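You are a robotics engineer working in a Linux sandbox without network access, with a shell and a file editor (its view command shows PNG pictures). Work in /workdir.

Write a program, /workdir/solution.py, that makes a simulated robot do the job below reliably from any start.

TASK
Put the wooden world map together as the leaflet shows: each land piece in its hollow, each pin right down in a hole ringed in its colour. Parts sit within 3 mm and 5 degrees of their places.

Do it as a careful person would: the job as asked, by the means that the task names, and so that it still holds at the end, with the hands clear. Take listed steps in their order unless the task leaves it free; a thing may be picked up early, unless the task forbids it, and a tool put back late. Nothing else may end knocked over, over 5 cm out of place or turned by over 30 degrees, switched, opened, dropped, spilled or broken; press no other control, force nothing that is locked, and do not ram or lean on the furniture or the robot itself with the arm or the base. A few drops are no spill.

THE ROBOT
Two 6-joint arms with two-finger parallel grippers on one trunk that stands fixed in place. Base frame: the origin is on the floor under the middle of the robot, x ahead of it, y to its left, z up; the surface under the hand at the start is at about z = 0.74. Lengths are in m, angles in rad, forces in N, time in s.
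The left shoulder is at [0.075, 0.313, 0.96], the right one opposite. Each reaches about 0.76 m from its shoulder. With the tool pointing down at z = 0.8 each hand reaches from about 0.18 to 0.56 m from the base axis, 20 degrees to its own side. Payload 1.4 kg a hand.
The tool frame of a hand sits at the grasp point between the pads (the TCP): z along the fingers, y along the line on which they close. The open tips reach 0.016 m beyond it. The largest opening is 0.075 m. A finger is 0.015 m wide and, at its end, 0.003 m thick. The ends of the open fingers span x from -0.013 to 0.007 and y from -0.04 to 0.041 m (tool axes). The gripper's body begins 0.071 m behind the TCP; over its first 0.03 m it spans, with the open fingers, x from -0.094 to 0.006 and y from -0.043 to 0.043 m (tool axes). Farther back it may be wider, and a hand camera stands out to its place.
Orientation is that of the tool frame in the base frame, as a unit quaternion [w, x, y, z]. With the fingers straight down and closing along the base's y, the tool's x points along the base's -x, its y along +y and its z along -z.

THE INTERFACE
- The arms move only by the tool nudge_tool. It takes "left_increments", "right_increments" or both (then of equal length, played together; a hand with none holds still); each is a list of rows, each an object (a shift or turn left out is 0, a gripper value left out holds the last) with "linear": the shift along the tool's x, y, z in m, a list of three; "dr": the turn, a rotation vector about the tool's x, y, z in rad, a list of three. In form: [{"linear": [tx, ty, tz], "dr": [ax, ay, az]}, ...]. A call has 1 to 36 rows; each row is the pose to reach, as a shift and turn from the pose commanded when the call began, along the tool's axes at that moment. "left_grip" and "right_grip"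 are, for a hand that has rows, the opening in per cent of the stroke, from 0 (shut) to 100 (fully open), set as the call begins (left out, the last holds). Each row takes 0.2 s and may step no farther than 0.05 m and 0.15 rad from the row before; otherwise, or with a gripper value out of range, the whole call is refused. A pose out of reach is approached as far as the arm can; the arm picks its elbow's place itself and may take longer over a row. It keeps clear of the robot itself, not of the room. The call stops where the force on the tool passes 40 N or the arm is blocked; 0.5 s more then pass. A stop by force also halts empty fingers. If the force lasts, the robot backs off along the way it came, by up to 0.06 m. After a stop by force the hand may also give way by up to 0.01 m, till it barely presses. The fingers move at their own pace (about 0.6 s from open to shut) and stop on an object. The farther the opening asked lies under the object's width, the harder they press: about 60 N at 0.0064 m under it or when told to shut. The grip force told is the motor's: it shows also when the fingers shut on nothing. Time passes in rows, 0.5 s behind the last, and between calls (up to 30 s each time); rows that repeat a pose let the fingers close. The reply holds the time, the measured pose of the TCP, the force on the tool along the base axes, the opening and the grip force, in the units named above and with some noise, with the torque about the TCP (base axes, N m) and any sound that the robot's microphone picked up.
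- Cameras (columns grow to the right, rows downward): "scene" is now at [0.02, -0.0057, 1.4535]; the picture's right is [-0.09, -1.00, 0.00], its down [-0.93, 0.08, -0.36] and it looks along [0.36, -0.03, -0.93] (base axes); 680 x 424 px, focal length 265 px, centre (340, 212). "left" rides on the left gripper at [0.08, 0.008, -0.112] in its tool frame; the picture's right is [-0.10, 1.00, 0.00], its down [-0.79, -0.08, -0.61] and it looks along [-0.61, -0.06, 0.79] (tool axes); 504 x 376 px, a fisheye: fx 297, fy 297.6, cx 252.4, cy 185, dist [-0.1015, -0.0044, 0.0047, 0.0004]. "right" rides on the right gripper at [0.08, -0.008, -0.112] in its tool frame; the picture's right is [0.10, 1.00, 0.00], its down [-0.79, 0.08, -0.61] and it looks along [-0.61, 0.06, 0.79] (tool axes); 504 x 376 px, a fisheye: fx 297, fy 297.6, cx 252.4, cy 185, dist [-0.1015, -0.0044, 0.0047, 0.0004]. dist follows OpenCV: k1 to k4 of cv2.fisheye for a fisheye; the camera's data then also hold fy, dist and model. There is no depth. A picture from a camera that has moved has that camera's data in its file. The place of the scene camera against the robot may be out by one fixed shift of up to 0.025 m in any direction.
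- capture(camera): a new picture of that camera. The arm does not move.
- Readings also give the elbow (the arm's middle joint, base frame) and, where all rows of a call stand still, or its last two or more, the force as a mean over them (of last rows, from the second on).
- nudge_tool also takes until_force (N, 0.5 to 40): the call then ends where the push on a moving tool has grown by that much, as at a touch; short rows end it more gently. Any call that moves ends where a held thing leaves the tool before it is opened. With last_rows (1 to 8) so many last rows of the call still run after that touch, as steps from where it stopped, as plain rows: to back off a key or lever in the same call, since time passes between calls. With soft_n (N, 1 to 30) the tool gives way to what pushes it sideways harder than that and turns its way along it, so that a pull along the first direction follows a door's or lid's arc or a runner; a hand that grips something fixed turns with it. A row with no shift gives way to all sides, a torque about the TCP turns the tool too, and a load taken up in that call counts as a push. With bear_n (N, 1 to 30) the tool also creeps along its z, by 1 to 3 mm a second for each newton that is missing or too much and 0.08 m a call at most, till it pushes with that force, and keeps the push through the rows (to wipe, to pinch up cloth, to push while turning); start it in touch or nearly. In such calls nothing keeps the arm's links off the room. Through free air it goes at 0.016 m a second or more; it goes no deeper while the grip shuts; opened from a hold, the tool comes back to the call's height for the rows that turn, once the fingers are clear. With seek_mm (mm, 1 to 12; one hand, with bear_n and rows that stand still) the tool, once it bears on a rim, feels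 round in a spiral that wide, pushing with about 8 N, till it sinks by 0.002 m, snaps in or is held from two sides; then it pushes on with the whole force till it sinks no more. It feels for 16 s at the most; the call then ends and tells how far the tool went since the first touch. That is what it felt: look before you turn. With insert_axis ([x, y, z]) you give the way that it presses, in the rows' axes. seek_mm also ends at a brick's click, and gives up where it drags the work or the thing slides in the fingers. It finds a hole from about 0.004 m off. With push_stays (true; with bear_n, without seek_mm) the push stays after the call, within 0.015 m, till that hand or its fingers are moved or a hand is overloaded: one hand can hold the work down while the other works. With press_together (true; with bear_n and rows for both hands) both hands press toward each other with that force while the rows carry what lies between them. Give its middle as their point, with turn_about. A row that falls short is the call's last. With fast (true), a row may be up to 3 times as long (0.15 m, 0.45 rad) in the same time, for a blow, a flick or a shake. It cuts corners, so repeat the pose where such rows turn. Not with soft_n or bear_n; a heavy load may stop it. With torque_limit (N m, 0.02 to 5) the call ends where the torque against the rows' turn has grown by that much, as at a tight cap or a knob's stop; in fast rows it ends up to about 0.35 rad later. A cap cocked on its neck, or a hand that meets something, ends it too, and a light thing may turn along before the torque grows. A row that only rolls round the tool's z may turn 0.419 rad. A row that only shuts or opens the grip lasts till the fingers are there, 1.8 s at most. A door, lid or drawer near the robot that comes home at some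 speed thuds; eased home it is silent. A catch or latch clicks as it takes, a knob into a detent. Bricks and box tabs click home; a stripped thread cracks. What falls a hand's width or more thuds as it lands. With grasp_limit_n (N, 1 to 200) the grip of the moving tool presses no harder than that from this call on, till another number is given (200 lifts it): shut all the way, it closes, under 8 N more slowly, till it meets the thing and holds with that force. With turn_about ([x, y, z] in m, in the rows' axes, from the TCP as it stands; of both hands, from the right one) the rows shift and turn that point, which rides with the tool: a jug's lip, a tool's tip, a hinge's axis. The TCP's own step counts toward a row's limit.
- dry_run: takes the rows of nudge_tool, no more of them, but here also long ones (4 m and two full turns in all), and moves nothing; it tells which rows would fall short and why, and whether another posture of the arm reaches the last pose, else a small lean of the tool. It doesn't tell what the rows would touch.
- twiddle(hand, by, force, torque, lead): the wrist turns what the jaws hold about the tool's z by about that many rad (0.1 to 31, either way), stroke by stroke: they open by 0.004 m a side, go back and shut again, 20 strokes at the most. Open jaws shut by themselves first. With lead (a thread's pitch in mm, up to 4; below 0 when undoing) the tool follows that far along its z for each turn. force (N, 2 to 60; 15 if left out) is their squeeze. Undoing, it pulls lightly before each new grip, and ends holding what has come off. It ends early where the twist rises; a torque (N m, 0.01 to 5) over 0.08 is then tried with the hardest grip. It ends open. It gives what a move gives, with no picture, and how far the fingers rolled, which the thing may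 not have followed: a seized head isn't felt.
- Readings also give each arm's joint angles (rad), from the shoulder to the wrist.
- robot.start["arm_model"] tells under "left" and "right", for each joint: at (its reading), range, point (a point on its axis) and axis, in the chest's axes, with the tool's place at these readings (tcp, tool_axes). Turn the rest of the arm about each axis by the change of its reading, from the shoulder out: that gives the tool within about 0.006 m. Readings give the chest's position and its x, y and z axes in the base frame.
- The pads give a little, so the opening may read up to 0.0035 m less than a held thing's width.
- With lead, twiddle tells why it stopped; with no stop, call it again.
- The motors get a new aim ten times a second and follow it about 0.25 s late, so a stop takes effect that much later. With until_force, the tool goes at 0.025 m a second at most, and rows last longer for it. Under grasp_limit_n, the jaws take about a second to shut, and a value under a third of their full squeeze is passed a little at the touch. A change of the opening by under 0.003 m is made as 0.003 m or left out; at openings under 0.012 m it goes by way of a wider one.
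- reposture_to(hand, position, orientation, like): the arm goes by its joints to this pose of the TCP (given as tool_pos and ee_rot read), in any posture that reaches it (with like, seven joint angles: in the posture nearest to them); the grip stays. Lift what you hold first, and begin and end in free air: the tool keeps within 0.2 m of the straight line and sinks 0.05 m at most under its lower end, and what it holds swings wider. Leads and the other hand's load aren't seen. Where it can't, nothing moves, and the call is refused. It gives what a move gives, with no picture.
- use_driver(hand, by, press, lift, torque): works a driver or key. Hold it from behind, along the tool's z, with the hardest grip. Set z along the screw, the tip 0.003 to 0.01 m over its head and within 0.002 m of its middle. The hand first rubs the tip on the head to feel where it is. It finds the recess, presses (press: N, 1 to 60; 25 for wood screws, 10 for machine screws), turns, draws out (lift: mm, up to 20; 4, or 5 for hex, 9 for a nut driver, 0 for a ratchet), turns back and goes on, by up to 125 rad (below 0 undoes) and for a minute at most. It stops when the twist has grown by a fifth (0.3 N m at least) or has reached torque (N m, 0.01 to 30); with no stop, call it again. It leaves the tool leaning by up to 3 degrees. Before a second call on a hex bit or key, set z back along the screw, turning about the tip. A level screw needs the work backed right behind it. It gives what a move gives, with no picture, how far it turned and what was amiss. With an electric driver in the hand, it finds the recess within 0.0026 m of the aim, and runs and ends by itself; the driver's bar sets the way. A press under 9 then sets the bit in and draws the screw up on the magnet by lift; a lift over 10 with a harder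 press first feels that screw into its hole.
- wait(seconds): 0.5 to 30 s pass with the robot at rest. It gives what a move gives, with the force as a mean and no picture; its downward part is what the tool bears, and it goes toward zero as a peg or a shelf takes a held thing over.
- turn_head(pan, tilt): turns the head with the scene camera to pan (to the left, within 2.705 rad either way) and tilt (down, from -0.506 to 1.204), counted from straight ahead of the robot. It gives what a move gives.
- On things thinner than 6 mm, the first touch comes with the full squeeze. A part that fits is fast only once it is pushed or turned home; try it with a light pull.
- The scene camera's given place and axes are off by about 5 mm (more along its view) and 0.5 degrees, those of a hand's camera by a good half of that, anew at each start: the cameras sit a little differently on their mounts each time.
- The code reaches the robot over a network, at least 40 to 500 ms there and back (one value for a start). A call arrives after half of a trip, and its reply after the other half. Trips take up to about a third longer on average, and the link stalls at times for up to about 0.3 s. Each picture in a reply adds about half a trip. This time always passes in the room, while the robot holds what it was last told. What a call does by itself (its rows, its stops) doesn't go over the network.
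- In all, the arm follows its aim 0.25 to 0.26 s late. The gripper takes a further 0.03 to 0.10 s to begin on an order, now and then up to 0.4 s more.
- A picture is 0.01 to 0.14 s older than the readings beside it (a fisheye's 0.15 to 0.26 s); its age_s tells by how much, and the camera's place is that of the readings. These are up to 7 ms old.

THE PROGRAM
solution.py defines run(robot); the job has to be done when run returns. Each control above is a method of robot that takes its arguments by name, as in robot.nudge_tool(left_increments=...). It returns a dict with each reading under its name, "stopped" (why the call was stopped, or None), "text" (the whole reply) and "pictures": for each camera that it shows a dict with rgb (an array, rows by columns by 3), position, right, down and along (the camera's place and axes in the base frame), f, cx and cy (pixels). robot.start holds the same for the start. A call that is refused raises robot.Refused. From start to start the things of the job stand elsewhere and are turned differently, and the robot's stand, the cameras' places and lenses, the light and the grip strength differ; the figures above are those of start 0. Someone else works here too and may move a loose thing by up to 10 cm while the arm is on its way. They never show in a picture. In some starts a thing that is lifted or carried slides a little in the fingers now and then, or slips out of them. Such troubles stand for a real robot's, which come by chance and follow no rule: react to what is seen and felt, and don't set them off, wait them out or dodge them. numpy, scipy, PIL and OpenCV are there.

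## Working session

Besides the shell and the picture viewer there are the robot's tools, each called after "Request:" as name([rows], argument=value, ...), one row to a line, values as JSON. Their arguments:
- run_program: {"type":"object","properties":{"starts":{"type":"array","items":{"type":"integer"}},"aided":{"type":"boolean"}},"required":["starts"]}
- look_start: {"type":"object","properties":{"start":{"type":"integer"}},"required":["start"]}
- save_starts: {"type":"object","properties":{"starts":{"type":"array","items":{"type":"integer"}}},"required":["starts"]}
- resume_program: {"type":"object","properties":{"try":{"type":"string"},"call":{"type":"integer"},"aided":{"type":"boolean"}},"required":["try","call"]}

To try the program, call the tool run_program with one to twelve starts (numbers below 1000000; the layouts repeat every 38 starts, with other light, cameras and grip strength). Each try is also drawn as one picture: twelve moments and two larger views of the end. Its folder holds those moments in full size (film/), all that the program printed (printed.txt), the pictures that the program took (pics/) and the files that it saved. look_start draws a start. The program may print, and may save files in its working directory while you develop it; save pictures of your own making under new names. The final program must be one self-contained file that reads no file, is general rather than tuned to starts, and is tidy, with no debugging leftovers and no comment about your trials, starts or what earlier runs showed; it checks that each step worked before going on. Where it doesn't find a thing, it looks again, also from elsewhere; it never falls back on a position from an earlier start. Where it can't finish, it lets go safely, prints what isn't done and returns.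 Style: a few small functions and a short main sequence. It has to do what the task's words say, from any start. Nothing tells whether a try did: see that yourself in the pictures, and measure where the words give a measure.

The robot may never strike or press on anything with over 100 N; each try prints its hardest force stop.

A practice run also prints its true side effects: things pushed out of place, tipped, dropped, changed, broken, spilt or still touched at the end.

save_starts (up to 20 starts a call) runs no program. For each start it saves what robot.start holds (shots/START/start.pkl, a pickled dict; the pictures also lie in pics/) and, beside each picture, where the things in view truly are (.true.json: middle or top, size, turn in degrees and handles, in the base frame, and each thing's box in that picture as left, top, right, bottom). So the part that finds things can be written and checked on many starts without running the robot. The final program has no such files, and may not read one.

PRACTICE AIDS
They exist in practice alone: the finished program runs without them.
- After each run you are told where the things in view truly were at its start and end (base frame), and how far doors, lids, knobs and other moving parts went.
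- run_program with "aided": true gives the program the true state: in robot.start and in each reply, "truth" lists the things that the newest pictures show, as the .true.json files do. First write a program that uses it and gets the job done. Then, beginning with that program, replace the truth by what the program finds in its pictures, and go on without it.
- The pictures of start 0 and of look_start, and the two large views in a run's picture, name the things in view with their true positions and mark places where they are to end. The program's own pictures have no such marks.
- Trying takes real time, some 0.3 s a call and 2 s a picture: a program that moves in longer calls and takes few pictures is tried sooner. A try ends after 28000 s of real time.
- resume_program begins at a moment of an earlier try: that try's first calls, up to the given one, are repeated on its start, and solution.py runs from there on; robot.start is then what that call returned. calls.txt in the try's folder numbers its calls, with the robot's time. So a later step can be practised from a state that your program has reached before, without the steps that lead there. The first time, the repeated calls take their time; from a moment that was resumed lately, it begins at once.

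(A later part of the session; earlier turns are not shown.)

```bash
cd /workdir && cat src/d_arm.py src/e_plan.py
```

```text
# ---------------------------------------------------------------- the arms

JOINT_LOW = np.array([-2.4, -1.2, 0.36, -1.5, -1.5, -2.03])
JOINT_HIGH = np.array([2.4, 2.0, 3.0, 1.51, 1.5, 2.03])
UPPER_ARM, FOREARM, ELBOW_SET = 0.264, np.hypot(0.245, 0.06), np.arctan2(0.06, 0.245)
HAND = FLIP @ shift(0.044, 0, 0.1663)


def forward(base, joints):
    """The tool's pose for the joints: waist, shoulder, elbow, wrist pitch, wrist side and roll."""
    waist, shoulder, elbow, pitch, side, roll = np.moveaxis(joints, -1, 0)
    return (base @ turn('z', waist) @ shift(0.02) @ turn('y', shoulder) @ shift(z=UPPER_ARM)
            @ turn('y', elbow - np.pi / 2) @ shift(0.245, 0, 0.06) @ turn('y', pitch - np.pi / 2) @ shift(z=-0.074)
            @ turn('x', side) @ turn('z', roll) @ HAND)


def backward(base, tool):
    """The joints for a pose of the tool; beyond its reach the arm is given as stretched."""
    wrist = inv(base) @ tool @ inv(HAND)
    waist = np.arctan2(wrist[..., 1, 3], wrist[..., 0, 3])
    wrist = turn('z', -waist) @ wrist
    tilt = np.arctan2(wrist[..., 0, 2], wrist[..., 2, 2])
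    out, up = wrist[..., 0, 3] - 0.02 + 0.074 * np.sin(tilt), wrist[..., 2, 3] + 0.074 * np.cos(tilt)
    bend = np.arccos(np.clip((out ** 2 + up ** 2 - UPPER_ARM ** 2 - FOREARM ** 2) / (2 * UPPER_ARM * FOREARM), -1, 1))
    shoulder = np.arctan2(out, up) - np.arctan2(FOREARM * np.sin(bend), UPPER_ARM + FOREARM * np.cos(bend))
    return np.stack([waist, shoulder, bend + ELBOW_SET, tilt + np.pi - shoulder - bend - ELBOW_SET,
                     -np.arcsin(np.clip(wrist[..., 1, 2], -1, 1)), np.arctan2(wrist[..., 1, 0], wrist[..., 1, 1])], -1)


def joint_error(joints, slack):
    """How far the true joints lie from their readings: six offsets, and four that grow with the arm's weight."""
    _, shoulder, elbow, pitch, side, _ = np.moveaxis(joints, -1, 0)
    hand = np.sin(shoulder + elbow + pitch)
    forearm = np.sin(shoulder + elbow - ELBOW_SET) + 0.4 * hand
    weight = [0 * hand, 0.8 * np.sin(shoulder) + 0.5 * forearm, forearm, hand * np.cos(side), -np.sin(side), 0 * hand]
    return slack[:6] + np.stack(weight, -1) * [0, *slack[6:10], 0]


class Arm:
    """One arm with its gripper and camera. Joints are as the motors read them; tool poses are the true ones."""

    def __init__(self, robot, name, side):
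        self.robot, self.name, self.side, self.base = robot, name, side, shift(0.06, 0.3 * side, 0.96)
        self.slack = np.zeros(10)
        self.take(robot.start)
        self.aim = self.joints
        self.mount = inv(forward(self.base, self.joints)) @ View(robot.start['pictures'][name]).pose
        self.grey = None

    def take(self, reply):
        pose = shift(*reply[self.name + '_tool_pos'])
        pose[:3, :3] = Rotation.from_quat(np.roll(reply[self.name + '_ee_rot'], -1)).as_matrix()
        self.joints, self.opening = backward(self.base, pose), reply[self.name + '_width']

    def tool_at(self, joints):
        return forward(self.base, joints + joint_error(joints, self.slack))

    def joints_for(self, tool):
        true = backward(self.base, tool)
        return true - joint_error(true - joint_error(true, self.slack), self.slack)

    @property
    def tool(self):
        return self.tool_at(self.joints)

    pose = tool

    def play(self, path, opening=None, **options):
        """Runs through a list of joint aims, one to a row; gives the reason if the robot stopped short."""
        if opening is not None:
            options[self.name + '_grip'] = float(np.clip(100 * opening / STROKE, 0, 100))
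        path = np.clip(path, JOINT_LOW - 0.02, JOINT_HIGH + 0.02)
        while len(path):
            rows = to_twist(inv(forward(self.base, self.aim)) @ forward(self.base, path[:36]))
            count = np.argmax(np.append(norm(rows[:, 3:]) > 2.5, True))
            options[self.name + '_increments'] = [dict(linear=row[:3].tolist(), dr=row[3:].tolist()) for row in rows[:count]]
            reply = self.robot.nudge_tool(**options)
            self.take(reply)
            self.aim, path = path[count - 1], path[count:]
            if reply['stopped']:
                self.aim = self.joints
                return reply['stopped']
        return None

    def between(self, start, goal, step):
        """Joint aims from start to goal that move the tool by no more than a step each."""
        poses = forward(self.base, np.linspace(start, goal, 21))
        twists = to_twist(inv(poses[:-1]) @ poses[1:])
        count = int(20 * max(norm(twists[:, :3]).max() / step, norm(twists[:, 3:]).max() / 0.13)) + 1
        return np.linspace(start, goal, count + 1)[1:]

    def go(self, *goals, step=0.035, opening=None):
        path = [self.aim]
        for goal in goals:
            path += [*self.between(path[-1], goal, step), goal]
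        return self.play(path[1:], opening)

    def reach(self, tool, within=np.inf, tries=4, step=0.015):
        """Moves straight to a pose and corrects for the soft joints until the readings are near enough."""
        goal = self.joints_for(tool)
        stopped = self.go(goal, step=step)
        for _ in range(tries):
            if stopped or norm((self.tool[:3, 3] - tool[:3, 3]) * [1, 1, 0.7]) < within:
                break
            stopped = self.play([goal + np.clip(self.aim - goal + 0.6 * (goal - self.joints), -0.015, 0.015)] * 2)
        return stopped

    def grip(self, opening):
        return self.play([self.aim] * 4, opening)

    def look(self):
        view = View(self.robot.capture(camera=self.name)['pictures'][self.name], self.tool @ self.mount)
        view.cover_hand(self.tool, self.opening)
        view.grey = self.grey
        return view

    def find_mount(self, rgb):
        """Learns from the fingers' outlines in a picture where the camera truly sits on the hand."""
        view = View(dict(self.robot.start['pictures'][self.name], rgb=rgb), self.mount)
        tool, share = view.fit(lambda eye: finger_edges(self.opening), np.eye(4), [0.01] * 3 + [0.004] * 3, (12, 8, 5, 3, 2))
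        note('mount', self.name, share, to_twist(tool) * 1000)
        if share > 0.7:
            self.mount = inv(tool) @ self.mount


# ---------------------------------------------------------------- planning

MAP_CELL, MAP_CORNER, MAP_SHAPE = 0.002, np.array([-0.4, -1.1]), (750, 1100)
HOVER = 0.055
LEANS = (0.0, 0.15, 0.3, 0.45, 0.6, 0.75, 0.87, -0.2)


def hand_cloud(opening):
    """Points on the hand in the tool frame, each with the gap that it should keep."""
    plate = along(np.array([[0.007, -0.071], [0.007, TIP], [-PAD_HALF, TIP - 0.001], [-0.088, -0.071]]), 0.007, 0, False)[0]
    plate = np.vstack([plate, [[0.007, TIP], [-PAD_HALF, TIP - 0.001]]])
    thickness = np.interp(-plate[:, 1], [-TIP, 0.011, 0.06], [0.003, 0.0075, 0.028])
    parts = [np.column_stack([plate[:, 0], side * (opening / 2 + out * thickness), plate[:, 1]])
             for side in (1, -1) for out in (0, 1)]
    parts.append(np.mgrid[-0.09:0.011:0.025, -0.06:0.061:0.03, -0.1:-0.07:0.028].reshape(3, -1).T)
    parts.append(np.mgrid[0.068:0.1:0.015, -0.022:0.023:0.022, -0.13:-0.097:0.016].reshape(3, -1).T)
    parts += [at_height(0.04 * circle(8)[0] - [0.044, 0], z) for z in (-0.13, -0.18, -0.24)]
    points = np.vstack(parts)
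    return points, 0.035 * np.maximum(norm(points[:, ::2] - [0, TIP]) - 0.01, 0)


def height_map(things):
    heights = np.full(MAP_SHAPE, TABLE, np.float32)
    for thing in things:
        points = apply(thing.pose, thing.cloud)
        np.maximum.at(heights, map_cells(points), points[:, 2])
    base_plate = map_cells(BASE_PLATE[::2])
    heights[slice(*base_plate[0]), slice(*base_plate[1])] = 0.9
    return cv2.dilate(heights, np.ones((3, 3)))


def map_cells(points):
    cells = np.clip(((points[..., :2] - MAP_CORNER) / MAP_CELL + 0.5).astype(int), 0, np.array(MAP_SHAPE) - 1)
    return cells[..., 0], cells[..., 1]


def clearance(heights, tools, cloud):
    points = apply(tools, cloud[0])
    return (points[..., 2] - cloud[1] - heights[map_cells(points)]).min(-1)


def posture_cost(arm, tools):
    """Small for easy postures, infinite for those that the arm can't take."""
    joints = arm.joints_for(tools)
    room = np.minimum(joints - JOINT_LOW, JOINT_HIGH - joints)
    cost = 0.1 * abs(joints[..., 5]) + 0.2 * abs(joints[..., 4]) + 2 * np.maximum(0.25 - room, 0).sum(-1)
    return np.where(room.min(-1) > 0.03, cost, np.inf)


def hold_from_above(point, direction, lean, bite):
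    """The tool's pose with its pads centred on a point of a part's top and reaching down past it by the bite."""
    attitude = pointing_down(direction, lean)
    pad = filled(np.array([[PAD_HALF, TIP], [-PAD_HALF, TIP], [-0.025, -0.004], [PAD_HALF, -0.004]]), 0.001)
    pad = apply(attitude, np.insert(pad, 1, 0, axis=1))
    top = pad[:, 2].min() + bite
    return shift(*(point - [*pad[pad[:, 2] < top, :2].mean(0), top])) @ attitude


def pinches(outline):
    """For each direction, where the outline has two facing sides to take it by: place, direction, width and cost."""
    border, middle = along(outline, 0.0005, 0)[0], filled(outline).mean(0)
    for direction in np.radians(np.arange(0, 360, 6)):
        axes = turn('z', direction)[:2, :2]
        x, y = ((border - middle) @ axes).T
        found = []
        for offset in np.arange(-0.016, 0.0161, 0.002):
            strips = [y[abs(x - offset - s) < 0.003] for s in (-0.0055, 0, 0.0055)]
            if all(len(strip) for strip in strips):
                high, low = np.array([[strip.max(), strip.min()] for strip in strips]).T
                slopes = np.array([high[2] - high[0], low[2] - low[0]]) / 0.011
                cost = abs(slopes).max() + 0.5 * abs(slopes[0] - slopes[1]) + 15 * abs(offset)
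                cost += 50 * (np.ptp(high) + np.ptp(low))
                found.append((cost, high.max() - low.min(), offset, (high.max() + low.min()) / 2))
        cost, width, *place = min([entry for entry in found if entry[1] < 0.062], default=(np.inf, 0))
        if cost < 1.4:
            yield middle + axes @ place, direction, width, cost


def ways_to_hold(part):
    """The tool's poses in the part's frame, the widths between the pads, and what speaks against each."""
    if isinstance(part, Pin):
        top = np.array([0, 0, HEAD_LENGTH])
        holds = [(hold_from_above(top, 0, lean, 0.011), 2 * abs(lean)) for lean in LEANS if lean < 0.7]
        for lean in np.radians([-90, -75, -60, -50, -45, -40, 40, 45, 50, 75, 90]):
            bite = (0.0046 - PAD_HALF * np.cos(lean)) / abs(np.sin(lean))
            holds.append((shift(z=0.0085) @ pointing_down(0, lean) @ shift(z=bite - TIP), 1 + 1.2 * np.cos(lean)))
        holds = [(pose, 2 * HEAD_RADIUS, cost) for pose, cost in holds]
        lying = shift(z=(HEAD_LENGTH - SHAFT_LENGTH) / 2) @ turn('y', np.pi / 2)
        holds += [(lying @ turn('z', direction) @ hold_from_above(np.array([aside, 0, HEAD_RADIUS]), 0, lean, 0.0106),
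                   HEAD_LENGTH + SHAFT_LENGTH, 2 - 100 * aside + 2 * abs(lean))
                  for direction in (np.pi / 2, -np.pi / 2) for aside in (0, -0.003, -0.005) for lean in LEANS]
    elif part.knob is not None:
        top = np.array([*part.knob, part.thick + KNOB_HEIGHT])
        upright = [(hold_from_above(top, 0, lean, 0.013), lean) for lean in LEANS]
        holds = [(shift(*part.knob) @ turn('z', direction) @ shift(*-part.knob) @ pose, 2 * KNOB_RADIUS, 2 * abs(lean))
                 for direction in np.radians(np.arange(0, 360, 10)) for pose, lean in upright]
    else:
        upright = [(hold_from_above(np.array([0, 0, part.thick]), 0, lean, 0.0075), lean) for lean in LEANS]
        holds = [(shift(*place) @ turn('z', direction) @ pose, width, cost + 2 * abs(lean))
                 for place, direction, width, cost in pinches(part.outline) for pose, lean in upright]
    return [np.array(column) for column in zip(*holds)]


def alike_poses(part, pose):
    """The poses that are as good as the given one: a pin may be turned about its axis."""
    if not isinstance(part, Pin):
        return pose[None]
    if pose[2, 2] > 0.7:
        return pose @ turn('z', np.radians(np.arange(0, 360, 10)))
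    return pose @ turn('z', np.arctan2(pose[2, 1], pose[2, 0]) + np.array([0, np.pi]))


def open_width(width):
    return np.minimum(width + 0.013, STROKE)


def grasp_costs(arm, heights, part, pose, holds):
    """For each hold, the cheapest tool pose at a place that is in reach and clear, and its cost."""
    tools = alike_poses(part, pose) @ holds[0][:, None]
    costs = np.maximum(posture_cost(arm, tools), posture_cost(arm, shift(z=HOVER) @ tools))
    openings = np.ceil(open_width(holds[1]) / 0.002) * 0.002
    for opening in np.unique(openings):
        chosen = np.isfinite(costs) & (openings == opening)[:, None]
        gaps = clearance(heights, tools[chosen], hand_cloud(opening))
        costs[chosen] += np.where(gaps > 0, 0, np.inf)
    best = np.arange(len(costs)), costs.argmin(1)
    return tools[best], costs[best]


def first_leg(arms, heights, part, goal, stops):
    """Plans the part's way to its goal, if need be by way of stops where it is put down and taken anew.

    Gives the arm, the tool's pose for the grasp, the width held and the place to go to.
    """
    holds = part.holds
    own = np.tile(holds[2], len(arms))

    def costs_at(pose):
        return [np.concatenate(x) for x in zip(*(grasp_costs(arm, heights, part, pose, holds) for arm in arms))]

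    tools, start = costs_at(part.pose)
    places, costs, onward = [goal], costs_at(goal.pose)[1][None], np.zeros(1)
    if (start + own + costs).min() > 1.8 and np.isfinite(start).any():
        places += stops()
        costs = np.array([costs[0], *(costs_at(place.pose)[1] for place in places[1:])])
        onward = np.append(0, np.full(len(costs) - 1, np.inf))
        tolls = np.array([1.2 + 0.5 * (place.colour != goal.colour) for place in places[1:]])
        for _ in range(3):
            onward[1:] = tolls + (costs[1:] + own + (costs + onward[:, None]).min(0)).min(1)
    total = start + own + costs + onward[:, None]
    if not np.isfinite(total).any():
        raise Setback('no way to take the %s to its place' % part.name)
    stop, k = np.unravel_index(total.argmin(), total.shape)
    note('plan', part.name, arms[k // len(holds[0])].name, 'to', places[stop].name, places[stop].pose[:2, 3], 'cost %.2f' % total.min(), 'hold', k % len(holds[0]), 'lean %.2f' % np.arccos(-tools[k][2, 2]))
    return arms[k // len(holds[0])], tools[k], holds[1][k % len(holds[0])], places[stop]


def free_path(arm, heights, goal, cloud, margin):
    """Joint poses that lead to the goal, raised and drawn in only as far as obstacles ask for it."""
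    ends = np.array([arm.tool_at(arm.aim), goal])
    inward = arm.base[:2, 3] - ends[:, :2, 3]
    inward /= norm(inward)[:, None]
    wanted = min(margin, *clearance(heights, ends, cloud)) - 0.002
    best = -np.inf, None
    for rise, draw in sorted(itertools.product((0, 0.015, 0.03, 0.06, 0.1, 0.16), (0, 0.05, 0.1, 0.16, -0.06)),
                             key=lambda way: way[0] + 1.5 * abs(way[1])):
        lift = np.maximum(ends[:, 2, 3].min() + rise - ends[:, 2, 3], 0)
        corners = np.clip(arm.joints_for(shift(*(draw * inward).T, lift) @ ends), JOINT_LOW, JOINT_HIGH)
        corners = [arm.aim, *corners, arm.joints_for(goal)]
        path = np.vstack([arm.between(a, b, 0.008) for a, b in zip(corners, corners[1:])])
        gap = clearance(heights, arm.tool_at(path), cloud).min()
        if gap > best[0]:
            best = gap, corners[1:]
        if gap > wanted:
            break
    return best[1] if best[0] > min(wanted, 0) else None


def viewpoints(arm, heights, targets, distances, swings, leans, margin):
    """Tool poses from which the hand's camera sees a target just ahead of the fingers, the easiest first."""
    poses = []
    for target, distance, swing, lean in itertools.product(targets, distances, swings, leans):
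        attitude = pointing_down(np.arctan2(*(target[1::-1] - arm.base[1::-1, 3])) + swing, lean)
        poses.append(shift(*target) @ attitude @ shift(*(distance * np.array([0.37, 0, -0.93]) - arm.mount[:3, 3])))
    poses = np.array(poses)
    costs = posture_cost(arm, poses) + np.arccos(np.clip(-poses[:, 2, 2], -1, 1))
    costs[clearance(heights, poses, hand_cloud(STROKE)) < margin] = np.inf
    return poses[np.argsort(costs)[:np.isfinite(costs).sum()]]
```

```bash
cd /workdir && cat src/f_work.py src/g_job.py tools/exp3.py tools/build.py
```

```text
# ---------------------------------------------------------------- the workplace

class Workplace:
    """The two arms, and what is known of the things on the table."""

    def __init__(self, robot):
        self.robot = robot
        self.arms = [Arm(robot, 'left', 1), Arm(robot, 'right', -1)]
        self.board, self.holder, self.leaflet = Board(), Slab('pin holder', **HOLDER), Leaflet()
        self.pieces = self.board.pieces
        self.holes = [hole for piece in self.pieces for hole in piece.holes]
        self.pins = [Pin(hole.colour) for hole in self.holes]
        self.unparked, self.head_error, self.head_doubt, self.not_table = list(self.arms), np.eye(4), 0.0, None
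        for part in self.pieces + self.pins:
            part.holds = ways_to_hold(part)

    def things(self, but=False):
        """Everything whose pose is known, but for a thing and what is in it."""
        things = [self.board, self.leaflet, self.holder, *self.pieces, *self.pins]
        return [thing for thing in things if thing.pose is not None and not thing.is_in(but)]

    def part_in(self, place):
        return next((part for part in self.pieces + self.pins if part.within is place), None)

    def stops(self, part, toward):
        """Places where a part can wait on its way: free holes for a pin, and spots of bare table."""
        taken = np.vstack([self.not_table, *(apply(thing.pose, thing.cloud[::7])[:, :2] for thing in self.things(but=part))])
        spots = np.mgrid[0.22:0.62:0.02, -0.6:0.61:0.02].reshape(2, -1).T
        spots = spots[KDTree(taken).query(spots)[0] > norm(part.cloud[:, :2]).max() + 0.025]
        chosen = []
        for spot in sorted(spots, key=lambda spot: norm(spot - part.pose[:2, 3]) + 1.5 * norm(spot - toward[:2])):
            if len(chosen) < 16 and all(norm(spot - other) > 0.055 for other in chosen):
                chosen.append(spot)
        places = [Place('spot on the table', shift(*spot, TABLE + part.thick) @ turn('z', direction) @ part.under_top)
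                  for spot in chosen for direction in np.radians(np.arange(0, 360, 45))]
        holes = [hole for hole in self.holes if hole.is_in(self.board)] + self.holder.holes if isinstance(part, Pin) else []
        return places + [hole for hole in holes if hole.pose is not None and self.part_in(hole) is None]

    # ------------------------------------------------------------ moving about

    def travel(self, arm, goal, opening=None, margin=0.012):
        """Takes an arm to a pose clear of everything, with the other arm out of the way."""
        self.park(but=arm)
        self.unparked = [arm]
        points, gaps = hand_cloud(max(arm.opening, opening or 0))
        load = self.part_in(arm)
        if load is not None:
            extra = apply(load.offset, load.cloud[::5])
            points, gaps = np.vstack([points, extra]), np.append(gaps, np.zeros(len(extra)))
        corners = free_path(arm, height_map(self.things(but=arm)), goal, (points, gaps), margin)
        if corners is None:
            raise Setback('no free way for the %s arm' % arm.name)
        arm.go(*corners, step=0.035 if load is None else 0.025, opening=opening)

    def park(self, but=None):
        for arm in [arm for arm in self.unparked if arm is not but]:
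            others, self.unparked = [other for other in self.unparked if other is not arm], []
            try:
                self.travel(arm, arm.tool_at(np.array([1.7 * arm.side, -0.15, 1.9, 1.3, 0, 0])), margin=0.04)
            except Setback:
                self.unparked = others + [arm]
                raise
            self.unparked = others

    def views_of(self, point):
        """Pictures of a point from a hand's camera, each from another side."""
        arms = [arm for arm in self.arms if self.part_in(arm)] or self.arms
        arm = min(arms, key=lambda arm: norm(arm.base[:2, 3] - point[:2]))
        load = self.part_in(arm)
        for swings in ((0,), (0.6, 1.2), (-0.6, -1.2)):
            poses = viewpoints(arm, height_map(self.things(but=arm)), [point], (0.22, 0.26, 0.3), swings, LEANS, 0.04)
            if len(poses):
                self.travel(arm, poses[0], None if load else STROKE, margin=0.03)
                yield arm.look()

    # ------------------------------------------------------------ getting the bearings

    def survey(self, pan=0.0):
        """Finds the board, the leaflet and the loose wooden parts roughly, in a picture from the head."""
        self.park()
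        self.robot.turn_head(pan=pan, tilt=1.1)
        view = View(self.robot.capture(camera='scene')['pictures']['scene'])
        view.pose, view.grey = self.head_error @ view.pose, view.table_grey()
        seen = find_board(view, self.board, (0.4, 0), 0.3, np.radians(np.arange(0, 360, 4)), 0.01)
        if seen is None:
            raise Setback('the board is not to be seen')
        if self.board.pose is None or norm(apply(seen, self.board.cloud) - apply(self.board.pose, self.board.cloud)).max() > self.head_doubt:
            self.board.put(levelled(seen))
        correction = self.board.pose @ inv(seen)
        view.pose, self.head_error, self.head_doubt = correction @ view.pose, correction @ self.head_error, 0.015
        self.leaflet.put(find_leaflet(view, self.board))
        plate = Thing('base plate', np.eye(4))
        plate.cloud = at_height(filled(BASE_PLATE, 0.003), 0.86)
        loose = [slab for slab in [*self.pieces, self.holder] if slab.within is None]
        share_out(view, loose, [plate, self.board, self.leaflet])
        places, colours, _ = view.flatten((0.4, 0), (0.35, 0.8), TABLE, 0.01)
        grey = (norm(view.tints(colours)) < 0.1) & (abs(np.log(colours / view.grey + 0.01).mean(-1) + 0.2) < 0.5)
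        covered = view.sample(cv2.dilate(view.hidden_by(loose), np.ones((5, 5))), view.project(places)) > 0
        self.not_table = places[~grey & ~covered][:, :2]
        note('survey', [(t.name[:5], t.pose[:2, 3].round(3).tolist()) for t in self.things()])
        return view

    def calibrate(self):
        """Looks at the board from many postures, to learn its place and how far each arm is off its readings."""
        sightings = []
        for arm in self.arms:
            targets = apply(self.board.pose, np.array([[east, 0, BOARD_TOP] for east in (-0.13, 0, 0.13)]))
            poses = viewpoints(arm, height_map(self.things()), targets, (0.3, 0.23), (0, -0.7, 0.7, -1.4, 1.4),
                               (0.1, -0.15, 0.5), 0.045)
            joints, pictures, greys, visited = arm.joints_for(poses), [], [], [0]
            while len(visited) < 8:
                visited.append(norm((joints[:, None] - joints[visited]) * [1.5, 1.5, 1.5, 1.5, 1.5, 0.6]).min(1).argmax())
            for k in visited[:1] + sorted(visited[1:], key=lambda k: joints[k, 5]):
                self.travel(arm, poses[k], STROKE, margin=0.04)
                view = arm.look()
                pictures.append(view.rgb)
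                greys.append(view.table_grey(self.things()))
                seen = find_board(view, self.board, self.board.pose[:2, 3], 0.07,
                                  heading(self.board.pose) + np.radians(np.arange(-9, 10, 3)), 0.08)
                if seen is not None:
                    sightings.append((arm, arm.joints, inv(view.pose) @ seen))
                    self.explain(sightings)
            arm.find_mount(np.mean(pictures, 0))
            arm.grey = np.exp(np.log(greys).mean(0))
        self.head_doubt = 0.05
        enough = all(sum(sighting[0] is arm for sighting in sightings) >= 5 for arm in self.arms)
        if not enough or self.explain(sightings) > 3:
            raise Setback("the pictures of the board don't agree")

    def explain(self, sightings):
        """Fits the board's place and the arms' slack to the sightings; gives how much is left unexplained."""
        spread = np.tile([0.05] * 6 + [0.015] * 4, 2)
        start = np.concatenate([self.board.pose[:2, 3], [heading(self.board.pose)], *(arm.slack for arm in self.arms)])
        groups = [(arm, *map(np.array, zip(*(sighting[1:] for sighting in sightings if sighting[0] is arm))))
                  for arm in self.arms if any(sighting[0] is arm for sighting in sightings)]

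        def misses(values):
            self.board.put(shift(*values[:2], TABLE) @ turn('z', values[2]))
            self.arms[0].slack, self.arms[1].slack = np.split(values[3:], 2)
            ahead = shift(0, -0.05, 0.2)
            off = [to_twist(inv(ahead) @ seen @ inv(self.board.pose) @ arm.tool_at(joints) @ arm.mount @ ahead)
                   for arm, joints, seen in groups]
            return np.append(np.vstack(off) / ([0.001] * 3 + [0.005] * 3), values[3:] / spread)

        left = misses(least_squares(misses, start, loss='soft_l1', x_scale=0.01).x)
        if len(sightings) > 14: note('explain', np.sqrt(np.mean(left[:-len(spread)] ** 2)))
        return np.sqrt(np.mean(left[:-len(spread)] ** 2))

    # ------------------------------------------------------------ finding things with a hand's camera

    def refresh(self, view, thing, spread=None):
        """Corrects the pose of a thing, and first of what it is in, by a picture; tells whether it was there."""
        if not isinstance(thing, Thing):
            return True
        if not self.refresh(view, thing.within):
            return False
        if isinstance(thing, Place):
            return True
        pose, usual, spans = expectation(thing)
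        hide = [] if isinstance(thing, Pin) else [
            part for part in self.things() if part is not thing and (isinstance(part, Pin) or part.within in self.arms)]
        pose, share = view.fit(thing.edges, pose, spread or usual, spans, hide, foot=thing.within is None)
        note('  refresh %s %.2f' % (thing.name, share), to_twist(inv(thing.pose) @ pose) * 1000)
        if share < 0.55 or isinstance(thing, Pin) and not view.shows_colour(thing, pose):
            return False
        thing.put(pose, thing.within)
        return True

    def recognise(self, view, thing, point):
        """Searches a picture round a point for a thing, wherever and however it may lie there."""
        if thing is self.board:
            seen = find_board(view, thing, point[:2], 0.13, heading(thing.pose) + np.radians(np.arange(-45, 46, 3)), 0.02)
            if seen is not None:
                thing.put(seen)
            return seen is not None
        if isinstance(thing, Pin) and self.holder.pose is not None and norm(self.holder.pose[:2, 3] - point[:2]) < 0.08:
            if self.recognise(view, self.holder, point) and thing.within in self.holder.holes:
                return True
        others = [other for other in self.things(but=thing) if other is not self.leaflet]
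        hide = [other for other in [*self.pins, *self.holes] if other.pose is not None and other is not thing]
        pose = find_loose(view, thing, point, height_map(others), hide if isinstance(thing, Pin) else ())
        if pose is None:
            return False
        if thing is self.holder and thing.pose is not None and pose[:2, 0] @ thing.pose[:2, 0] < 0:
            pose = pose @ turn('z', np.pi)
        thing.put(pose)
        if thing is self.holder:
            self.count_pins(view)
        return True

    def count_pins(self, view):
        """Notes which pin stands in which hole of the holder."""
        for hole in self.holder.holes:
            known = self.part_in(hole)
            if view.sample(view.blind, view.project(apply(hole.pose, self.pins[0].cloud))[None]).mean() > 0.3:
                continue
            if known is not None and not view.shows_colour(known, hole.pose):
                known.put(None)
            for pin in self.pins:
                if pin.pose is None and self.part_in(hole) is None and view.shows_colour(pin, hole.pose):
                    pin.put(hole.pose, hole)
        note('pins', [self.part_in(hole) and self.part_in(hole).colour for hole in self.holder.holes])

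    def places_to_look(self, thing):
        """Where a thing was last, then where the head sees it, then all over the table; and how many looks each gets."""
        last = None if thing.pose is None else thing.pose[:3, 3]
        if last is not None:
            yield last, 2
        if isinstance(thing, Pin):
            thing.put(None)
        for pan in (0, 0.5, -0.5):
            view = self.survey(pan)
            if isinstance(thing, Pin):
                found = view.matches(thing, (0.45, 0), (0.3, 0.7), TABLE, 8, self.things(but=thing))
                points = [pose[:3, 3] for score, pose in found if score > 0.1 and in_reach(pose)][:2]
                yield from ((point, 2) for point in points + [self.holder.pose[:3, 3]] * (self.holder.pose is not None))
            elif thing.pose is not None:
                yield thing.pose[:3, 3], 2
        sweep = at_height(np.mgrid[0.24:0.65:0.19, -0.63:0.64:0.18].reshape(2, -1).T, TABLE)
        for point in sweep if last is None else sorted(sweep, key=lambda point: norm(point - last)):
            yield point, 1

    def locate(self, thing):
        """Finds a thing with a hand's camera; tells whether it did."""
        if isinstance(thing.within, Place):
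            for _ in range(2):
                if any(self.refresh(view, thing) for view in itertools.islice(self.views_of(thing.pose[:3, 3]), 1)):
                    return True
                self.locate(self.board if thing.is_in(self.board) else thing.within.within)
                if thing.pose is None:
                    break
            thing.put(thing.pose)
        for point, looks in self.places_to_look(thing):
            if any(self.recognise(view, thing, point) for view in itertools.islice(self.views_of(point), looks)):
                return True
        thing.put(None)
        return False


# ---------------------------------------------------------------- handling the parts

def take(work, arm, part, tool, width):
    """Grasps a part, guided by the hand's camera, and lifts it."""
    planned, hold = part.pose, inv(part.pose) @ tool
    work.travel(arm, shift(z=HOVER) @ tool, open_width(width))
    for height in (0.02, 0):
        if not work.refresh(arm.look(), part) or norm(misfit(part, planned)).max() > 0.015:
            raise Setback('the %s is no longer where it was' % part.name)
        arm.reach(shift(z=height) @ part.pose @ hold, 0.001)
    note('at', to_twist(inv(part.pose @ hold) @ arm.tool) * 1000)
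    arm.grip(0)
    note('width %.1f %.1f' % (width * 1000, arm.opening * 1000))
    if not -0.005 < arm.opening - width < 0.003:
        raise Setback('the fingers missed the %s' % part.name)
    work.refresh(arm.look(), part, None if part.within else [0.003] * 3 + [0.02, 0.02, 0.1])
    part.put(part.pose, arm)
    arm.reach(shift(z=0.04) @ arm.tool)


def pose_for(work, arm, part, place):
    """The part's pose in a place that suits the way it is held."""
    holds = inv(part.offset)[None], np.array([arm.opening])
    tools, costs = grasp_costs(arm, height_map(work.things(but=arm)), part, place.pose, holds)
    if not np.isfinite(costs[0]):
        raise Setback("the %s can't be put into the %s as it is held" % (part.name, place.name))
    return tools[0] @ part.offset


def compare(work, arm, part, place):
    """Measures the held part and its place in one picture; tells whether the place is still there."""
    view = arm.look()
    if not work.refresh(view, part) and not work.refresh(view, part, [0.006] * 3 + [0.2] * 3):
        raise Setback('the %s is not to be seen in the fingers' % part.name)
    return work.refresh(view, place)


def hover(work, arm, part, place):
    """Brings the held part just over its place; gives its pose in the place, relative to that."""
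    for _ in range(3):
        turned = inv(place.pose) @ pose_for(work, arm, part, place)
        work.travel(arm, shift(z=place.depth + 0.02) @ place.pose @ turned @ inv(part.offset))
        if compare(work, arm, part, place):
            return turned
        work.locate(work.board if place.is_in(work.board) else work.holder)
    raise Setback('the %s is not to be seen' % place.name)


def line_up(work, arm, part, place, turned):
    for _ in range(4):
        arm.reach(shift(z=place.depth + 0.004) @ place.pose @ turned @ inv(part.offset), 0.0006)
        if not compare(work, arm, part, place):
            raise Setback('the %s is no longer where it was' % place.name)
        note('lined up', misfit(part, place.pose @ turned).mean(0) * 1000, norm(misfit(part, place.pose @ turned)[:, :2]).max() * 1000)
        if norm(misfit(part, place.pose @ turned)[:, :2]).max() < 0.0008:
            break
def setup(robot):
    w=Workplace(robot)
    w.survey(); w.calibrate(); w.survey()
    return w
def rel(arm,part,goal): return to_twist(inv(goal)@part.pose)*1000
def force(arm): return np.array(REC.last[arm.name+'_ft_force'])
def follow(arm,part,poses,**k):
    lag=arm.aim-arm.joints
    return arm.play(arm.joints_for(np.array(poses)@inv(part.offset))+lag*0,**k)
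def release(w,arm,part,place):
    arm.play([arm.joints]*2); t=arm.tool; part.put(part.pose,place)
    arm.grip(open_width(arm.opening)); arm.reach(shift(z=HOVER)@t)
    w.refresh(arm.look(),part,[.002]*3+[.04]*3); note('RESULT',to_twist(part.offset)*1000)
def trial(w,arm,part,place,turned,off,kind):
    line_up(w,arm,part,place,turned)
    goal=place.pose@turned; d=place.depth
    g=shift(*off)@goal
    note('lag',to_twist(inv(arm.tool)@arm.tool_at(arm.aim))*1000,'F',force(arm))
    follow(arm,part,[shift(z=z)@g for z in np.append(np.linspace(d+0.004,d-0.002,4),[d-0.002]*2)])
    note('touch',misfit(part,goal).mean(0)*1000,'F',force(arm))
    if kind=='spiral':
        n=34; P=[shift(0.0045*i/n*np.cos(i*0.9),0.0045*i/n*np.sin(i*0.9),d-0.003)@g@turn('z',0.012*np.sin(i*1.4)) for i in range(n)]
        follow(arm,part,P); note('spiral',misfit(part,goal).mean(0)*1000,'F',force(arm))
    if kind=='seek':
        down=(arm.tool[:3,:3].T@[0,0,-1]).tolist()
        arm.play([arm.aim]*3,bear_n=8,seek_mm=5,insert_axis=down); note('seek',misfit(part,goal).mean(0)*1000,'F',force(arm),REC.last['text'][:400])
        arm.aim=arm.joints
    follow(arm,part,[shift(z=z)@g for z in np.append(np.linspace(d-0.003,-0.006,5),[-0.006]*2)])
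    r=misfit(part,goal).mean(0)*1000
    compare(w,arm,part,place)
    m=misfit(part,place.pose@turned)*1000
    note('TRIAL',part.name,kind,np.array(off)*1000,'read',r,'seen',m.mean(0),'zmax %.1f'%m[:,2].max(),'F',force(arm))
    return m[:,2].mean()<1.8
def lift(arm,place): arm.reach(shift(z=place.depth+0.004)@arm.tool)
def run(robot):
    w=setup(robot)
    w.locate(w.holder)
    rng=np.random.default_rng(0)
    for part in (w.pieces[1],w.pieces[2],'red'):
        if part=='red':
            part=[p for p in w.pins if p.colour=='red' and p.pose is not None][0]; goal=w.pieces[2].holes[0]
        else: goal=part.hollow
        for i in range(3):
            w.locate(part)
            arm,tool,width,place=first_leg(w.arms,height_map(w.things(but=part)),part,goal,lambda:w.stops(part,goal.pose[:3,3]))
            try: take(w,arm,part,tool,width); break
            except Setback as e: note(e)
        turned=hover(w,arm,part,place)
        for r,kind in ((0,'straight'),(0,'straight'),(.0015,'spiral'),(.0015,'spiral'),(.0025,'spiral'),(.002,'seek'),(.003,'seek')):
            a=rng.uniform(0,6.28)
            trial(w,arm,part,place,turned,(r*np.cos(a),r*np.sin(a)),kind); lift(arm,place)
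        for i in range(4):
            if trial(w,arm,part,place,turned,(0,0),'spiral'): break
            lift(arm,place)
        if isinstance(part,Pin):
            down=(arm.tool[:3,:3].T@[0,0,-1]).tolist()
            for f in (8,20):
                arm.play([arm.aim]*15,bear_n=f); note('bear',f,misfit(part,place.pose@turned).mean(0)*1000,force(arm),REC.last['text'][:300]); compare(w,arm,part,place); note('seen',misfit(part,place.pose@turned).mean(0)*1000)
                arm.aim=arm.joints
        release(w,arm,part,place)
    w.survey()
import sys,glob,re
# build.py [exp file] [--final]
parts=[open(f).read() for f in sorted(glob.glob('/workdir/src/[a-z]_*.py'))]
s=''.join(parts)
if '--final' in sys.argv:
    s=''.join(l for l in s.splitlines(True) if not re.search(r'(^\s*|: )note\(',l))
else:
    for a in sys.argv[1:]: s+='\n'+open(a).read()
    s+=open('/workdir/tools/shim.py').read()
open('/workdir/solution.py','w').write(s.rstrip('\n')+'\n'); print(len(s.splitlines()),'lines')
```

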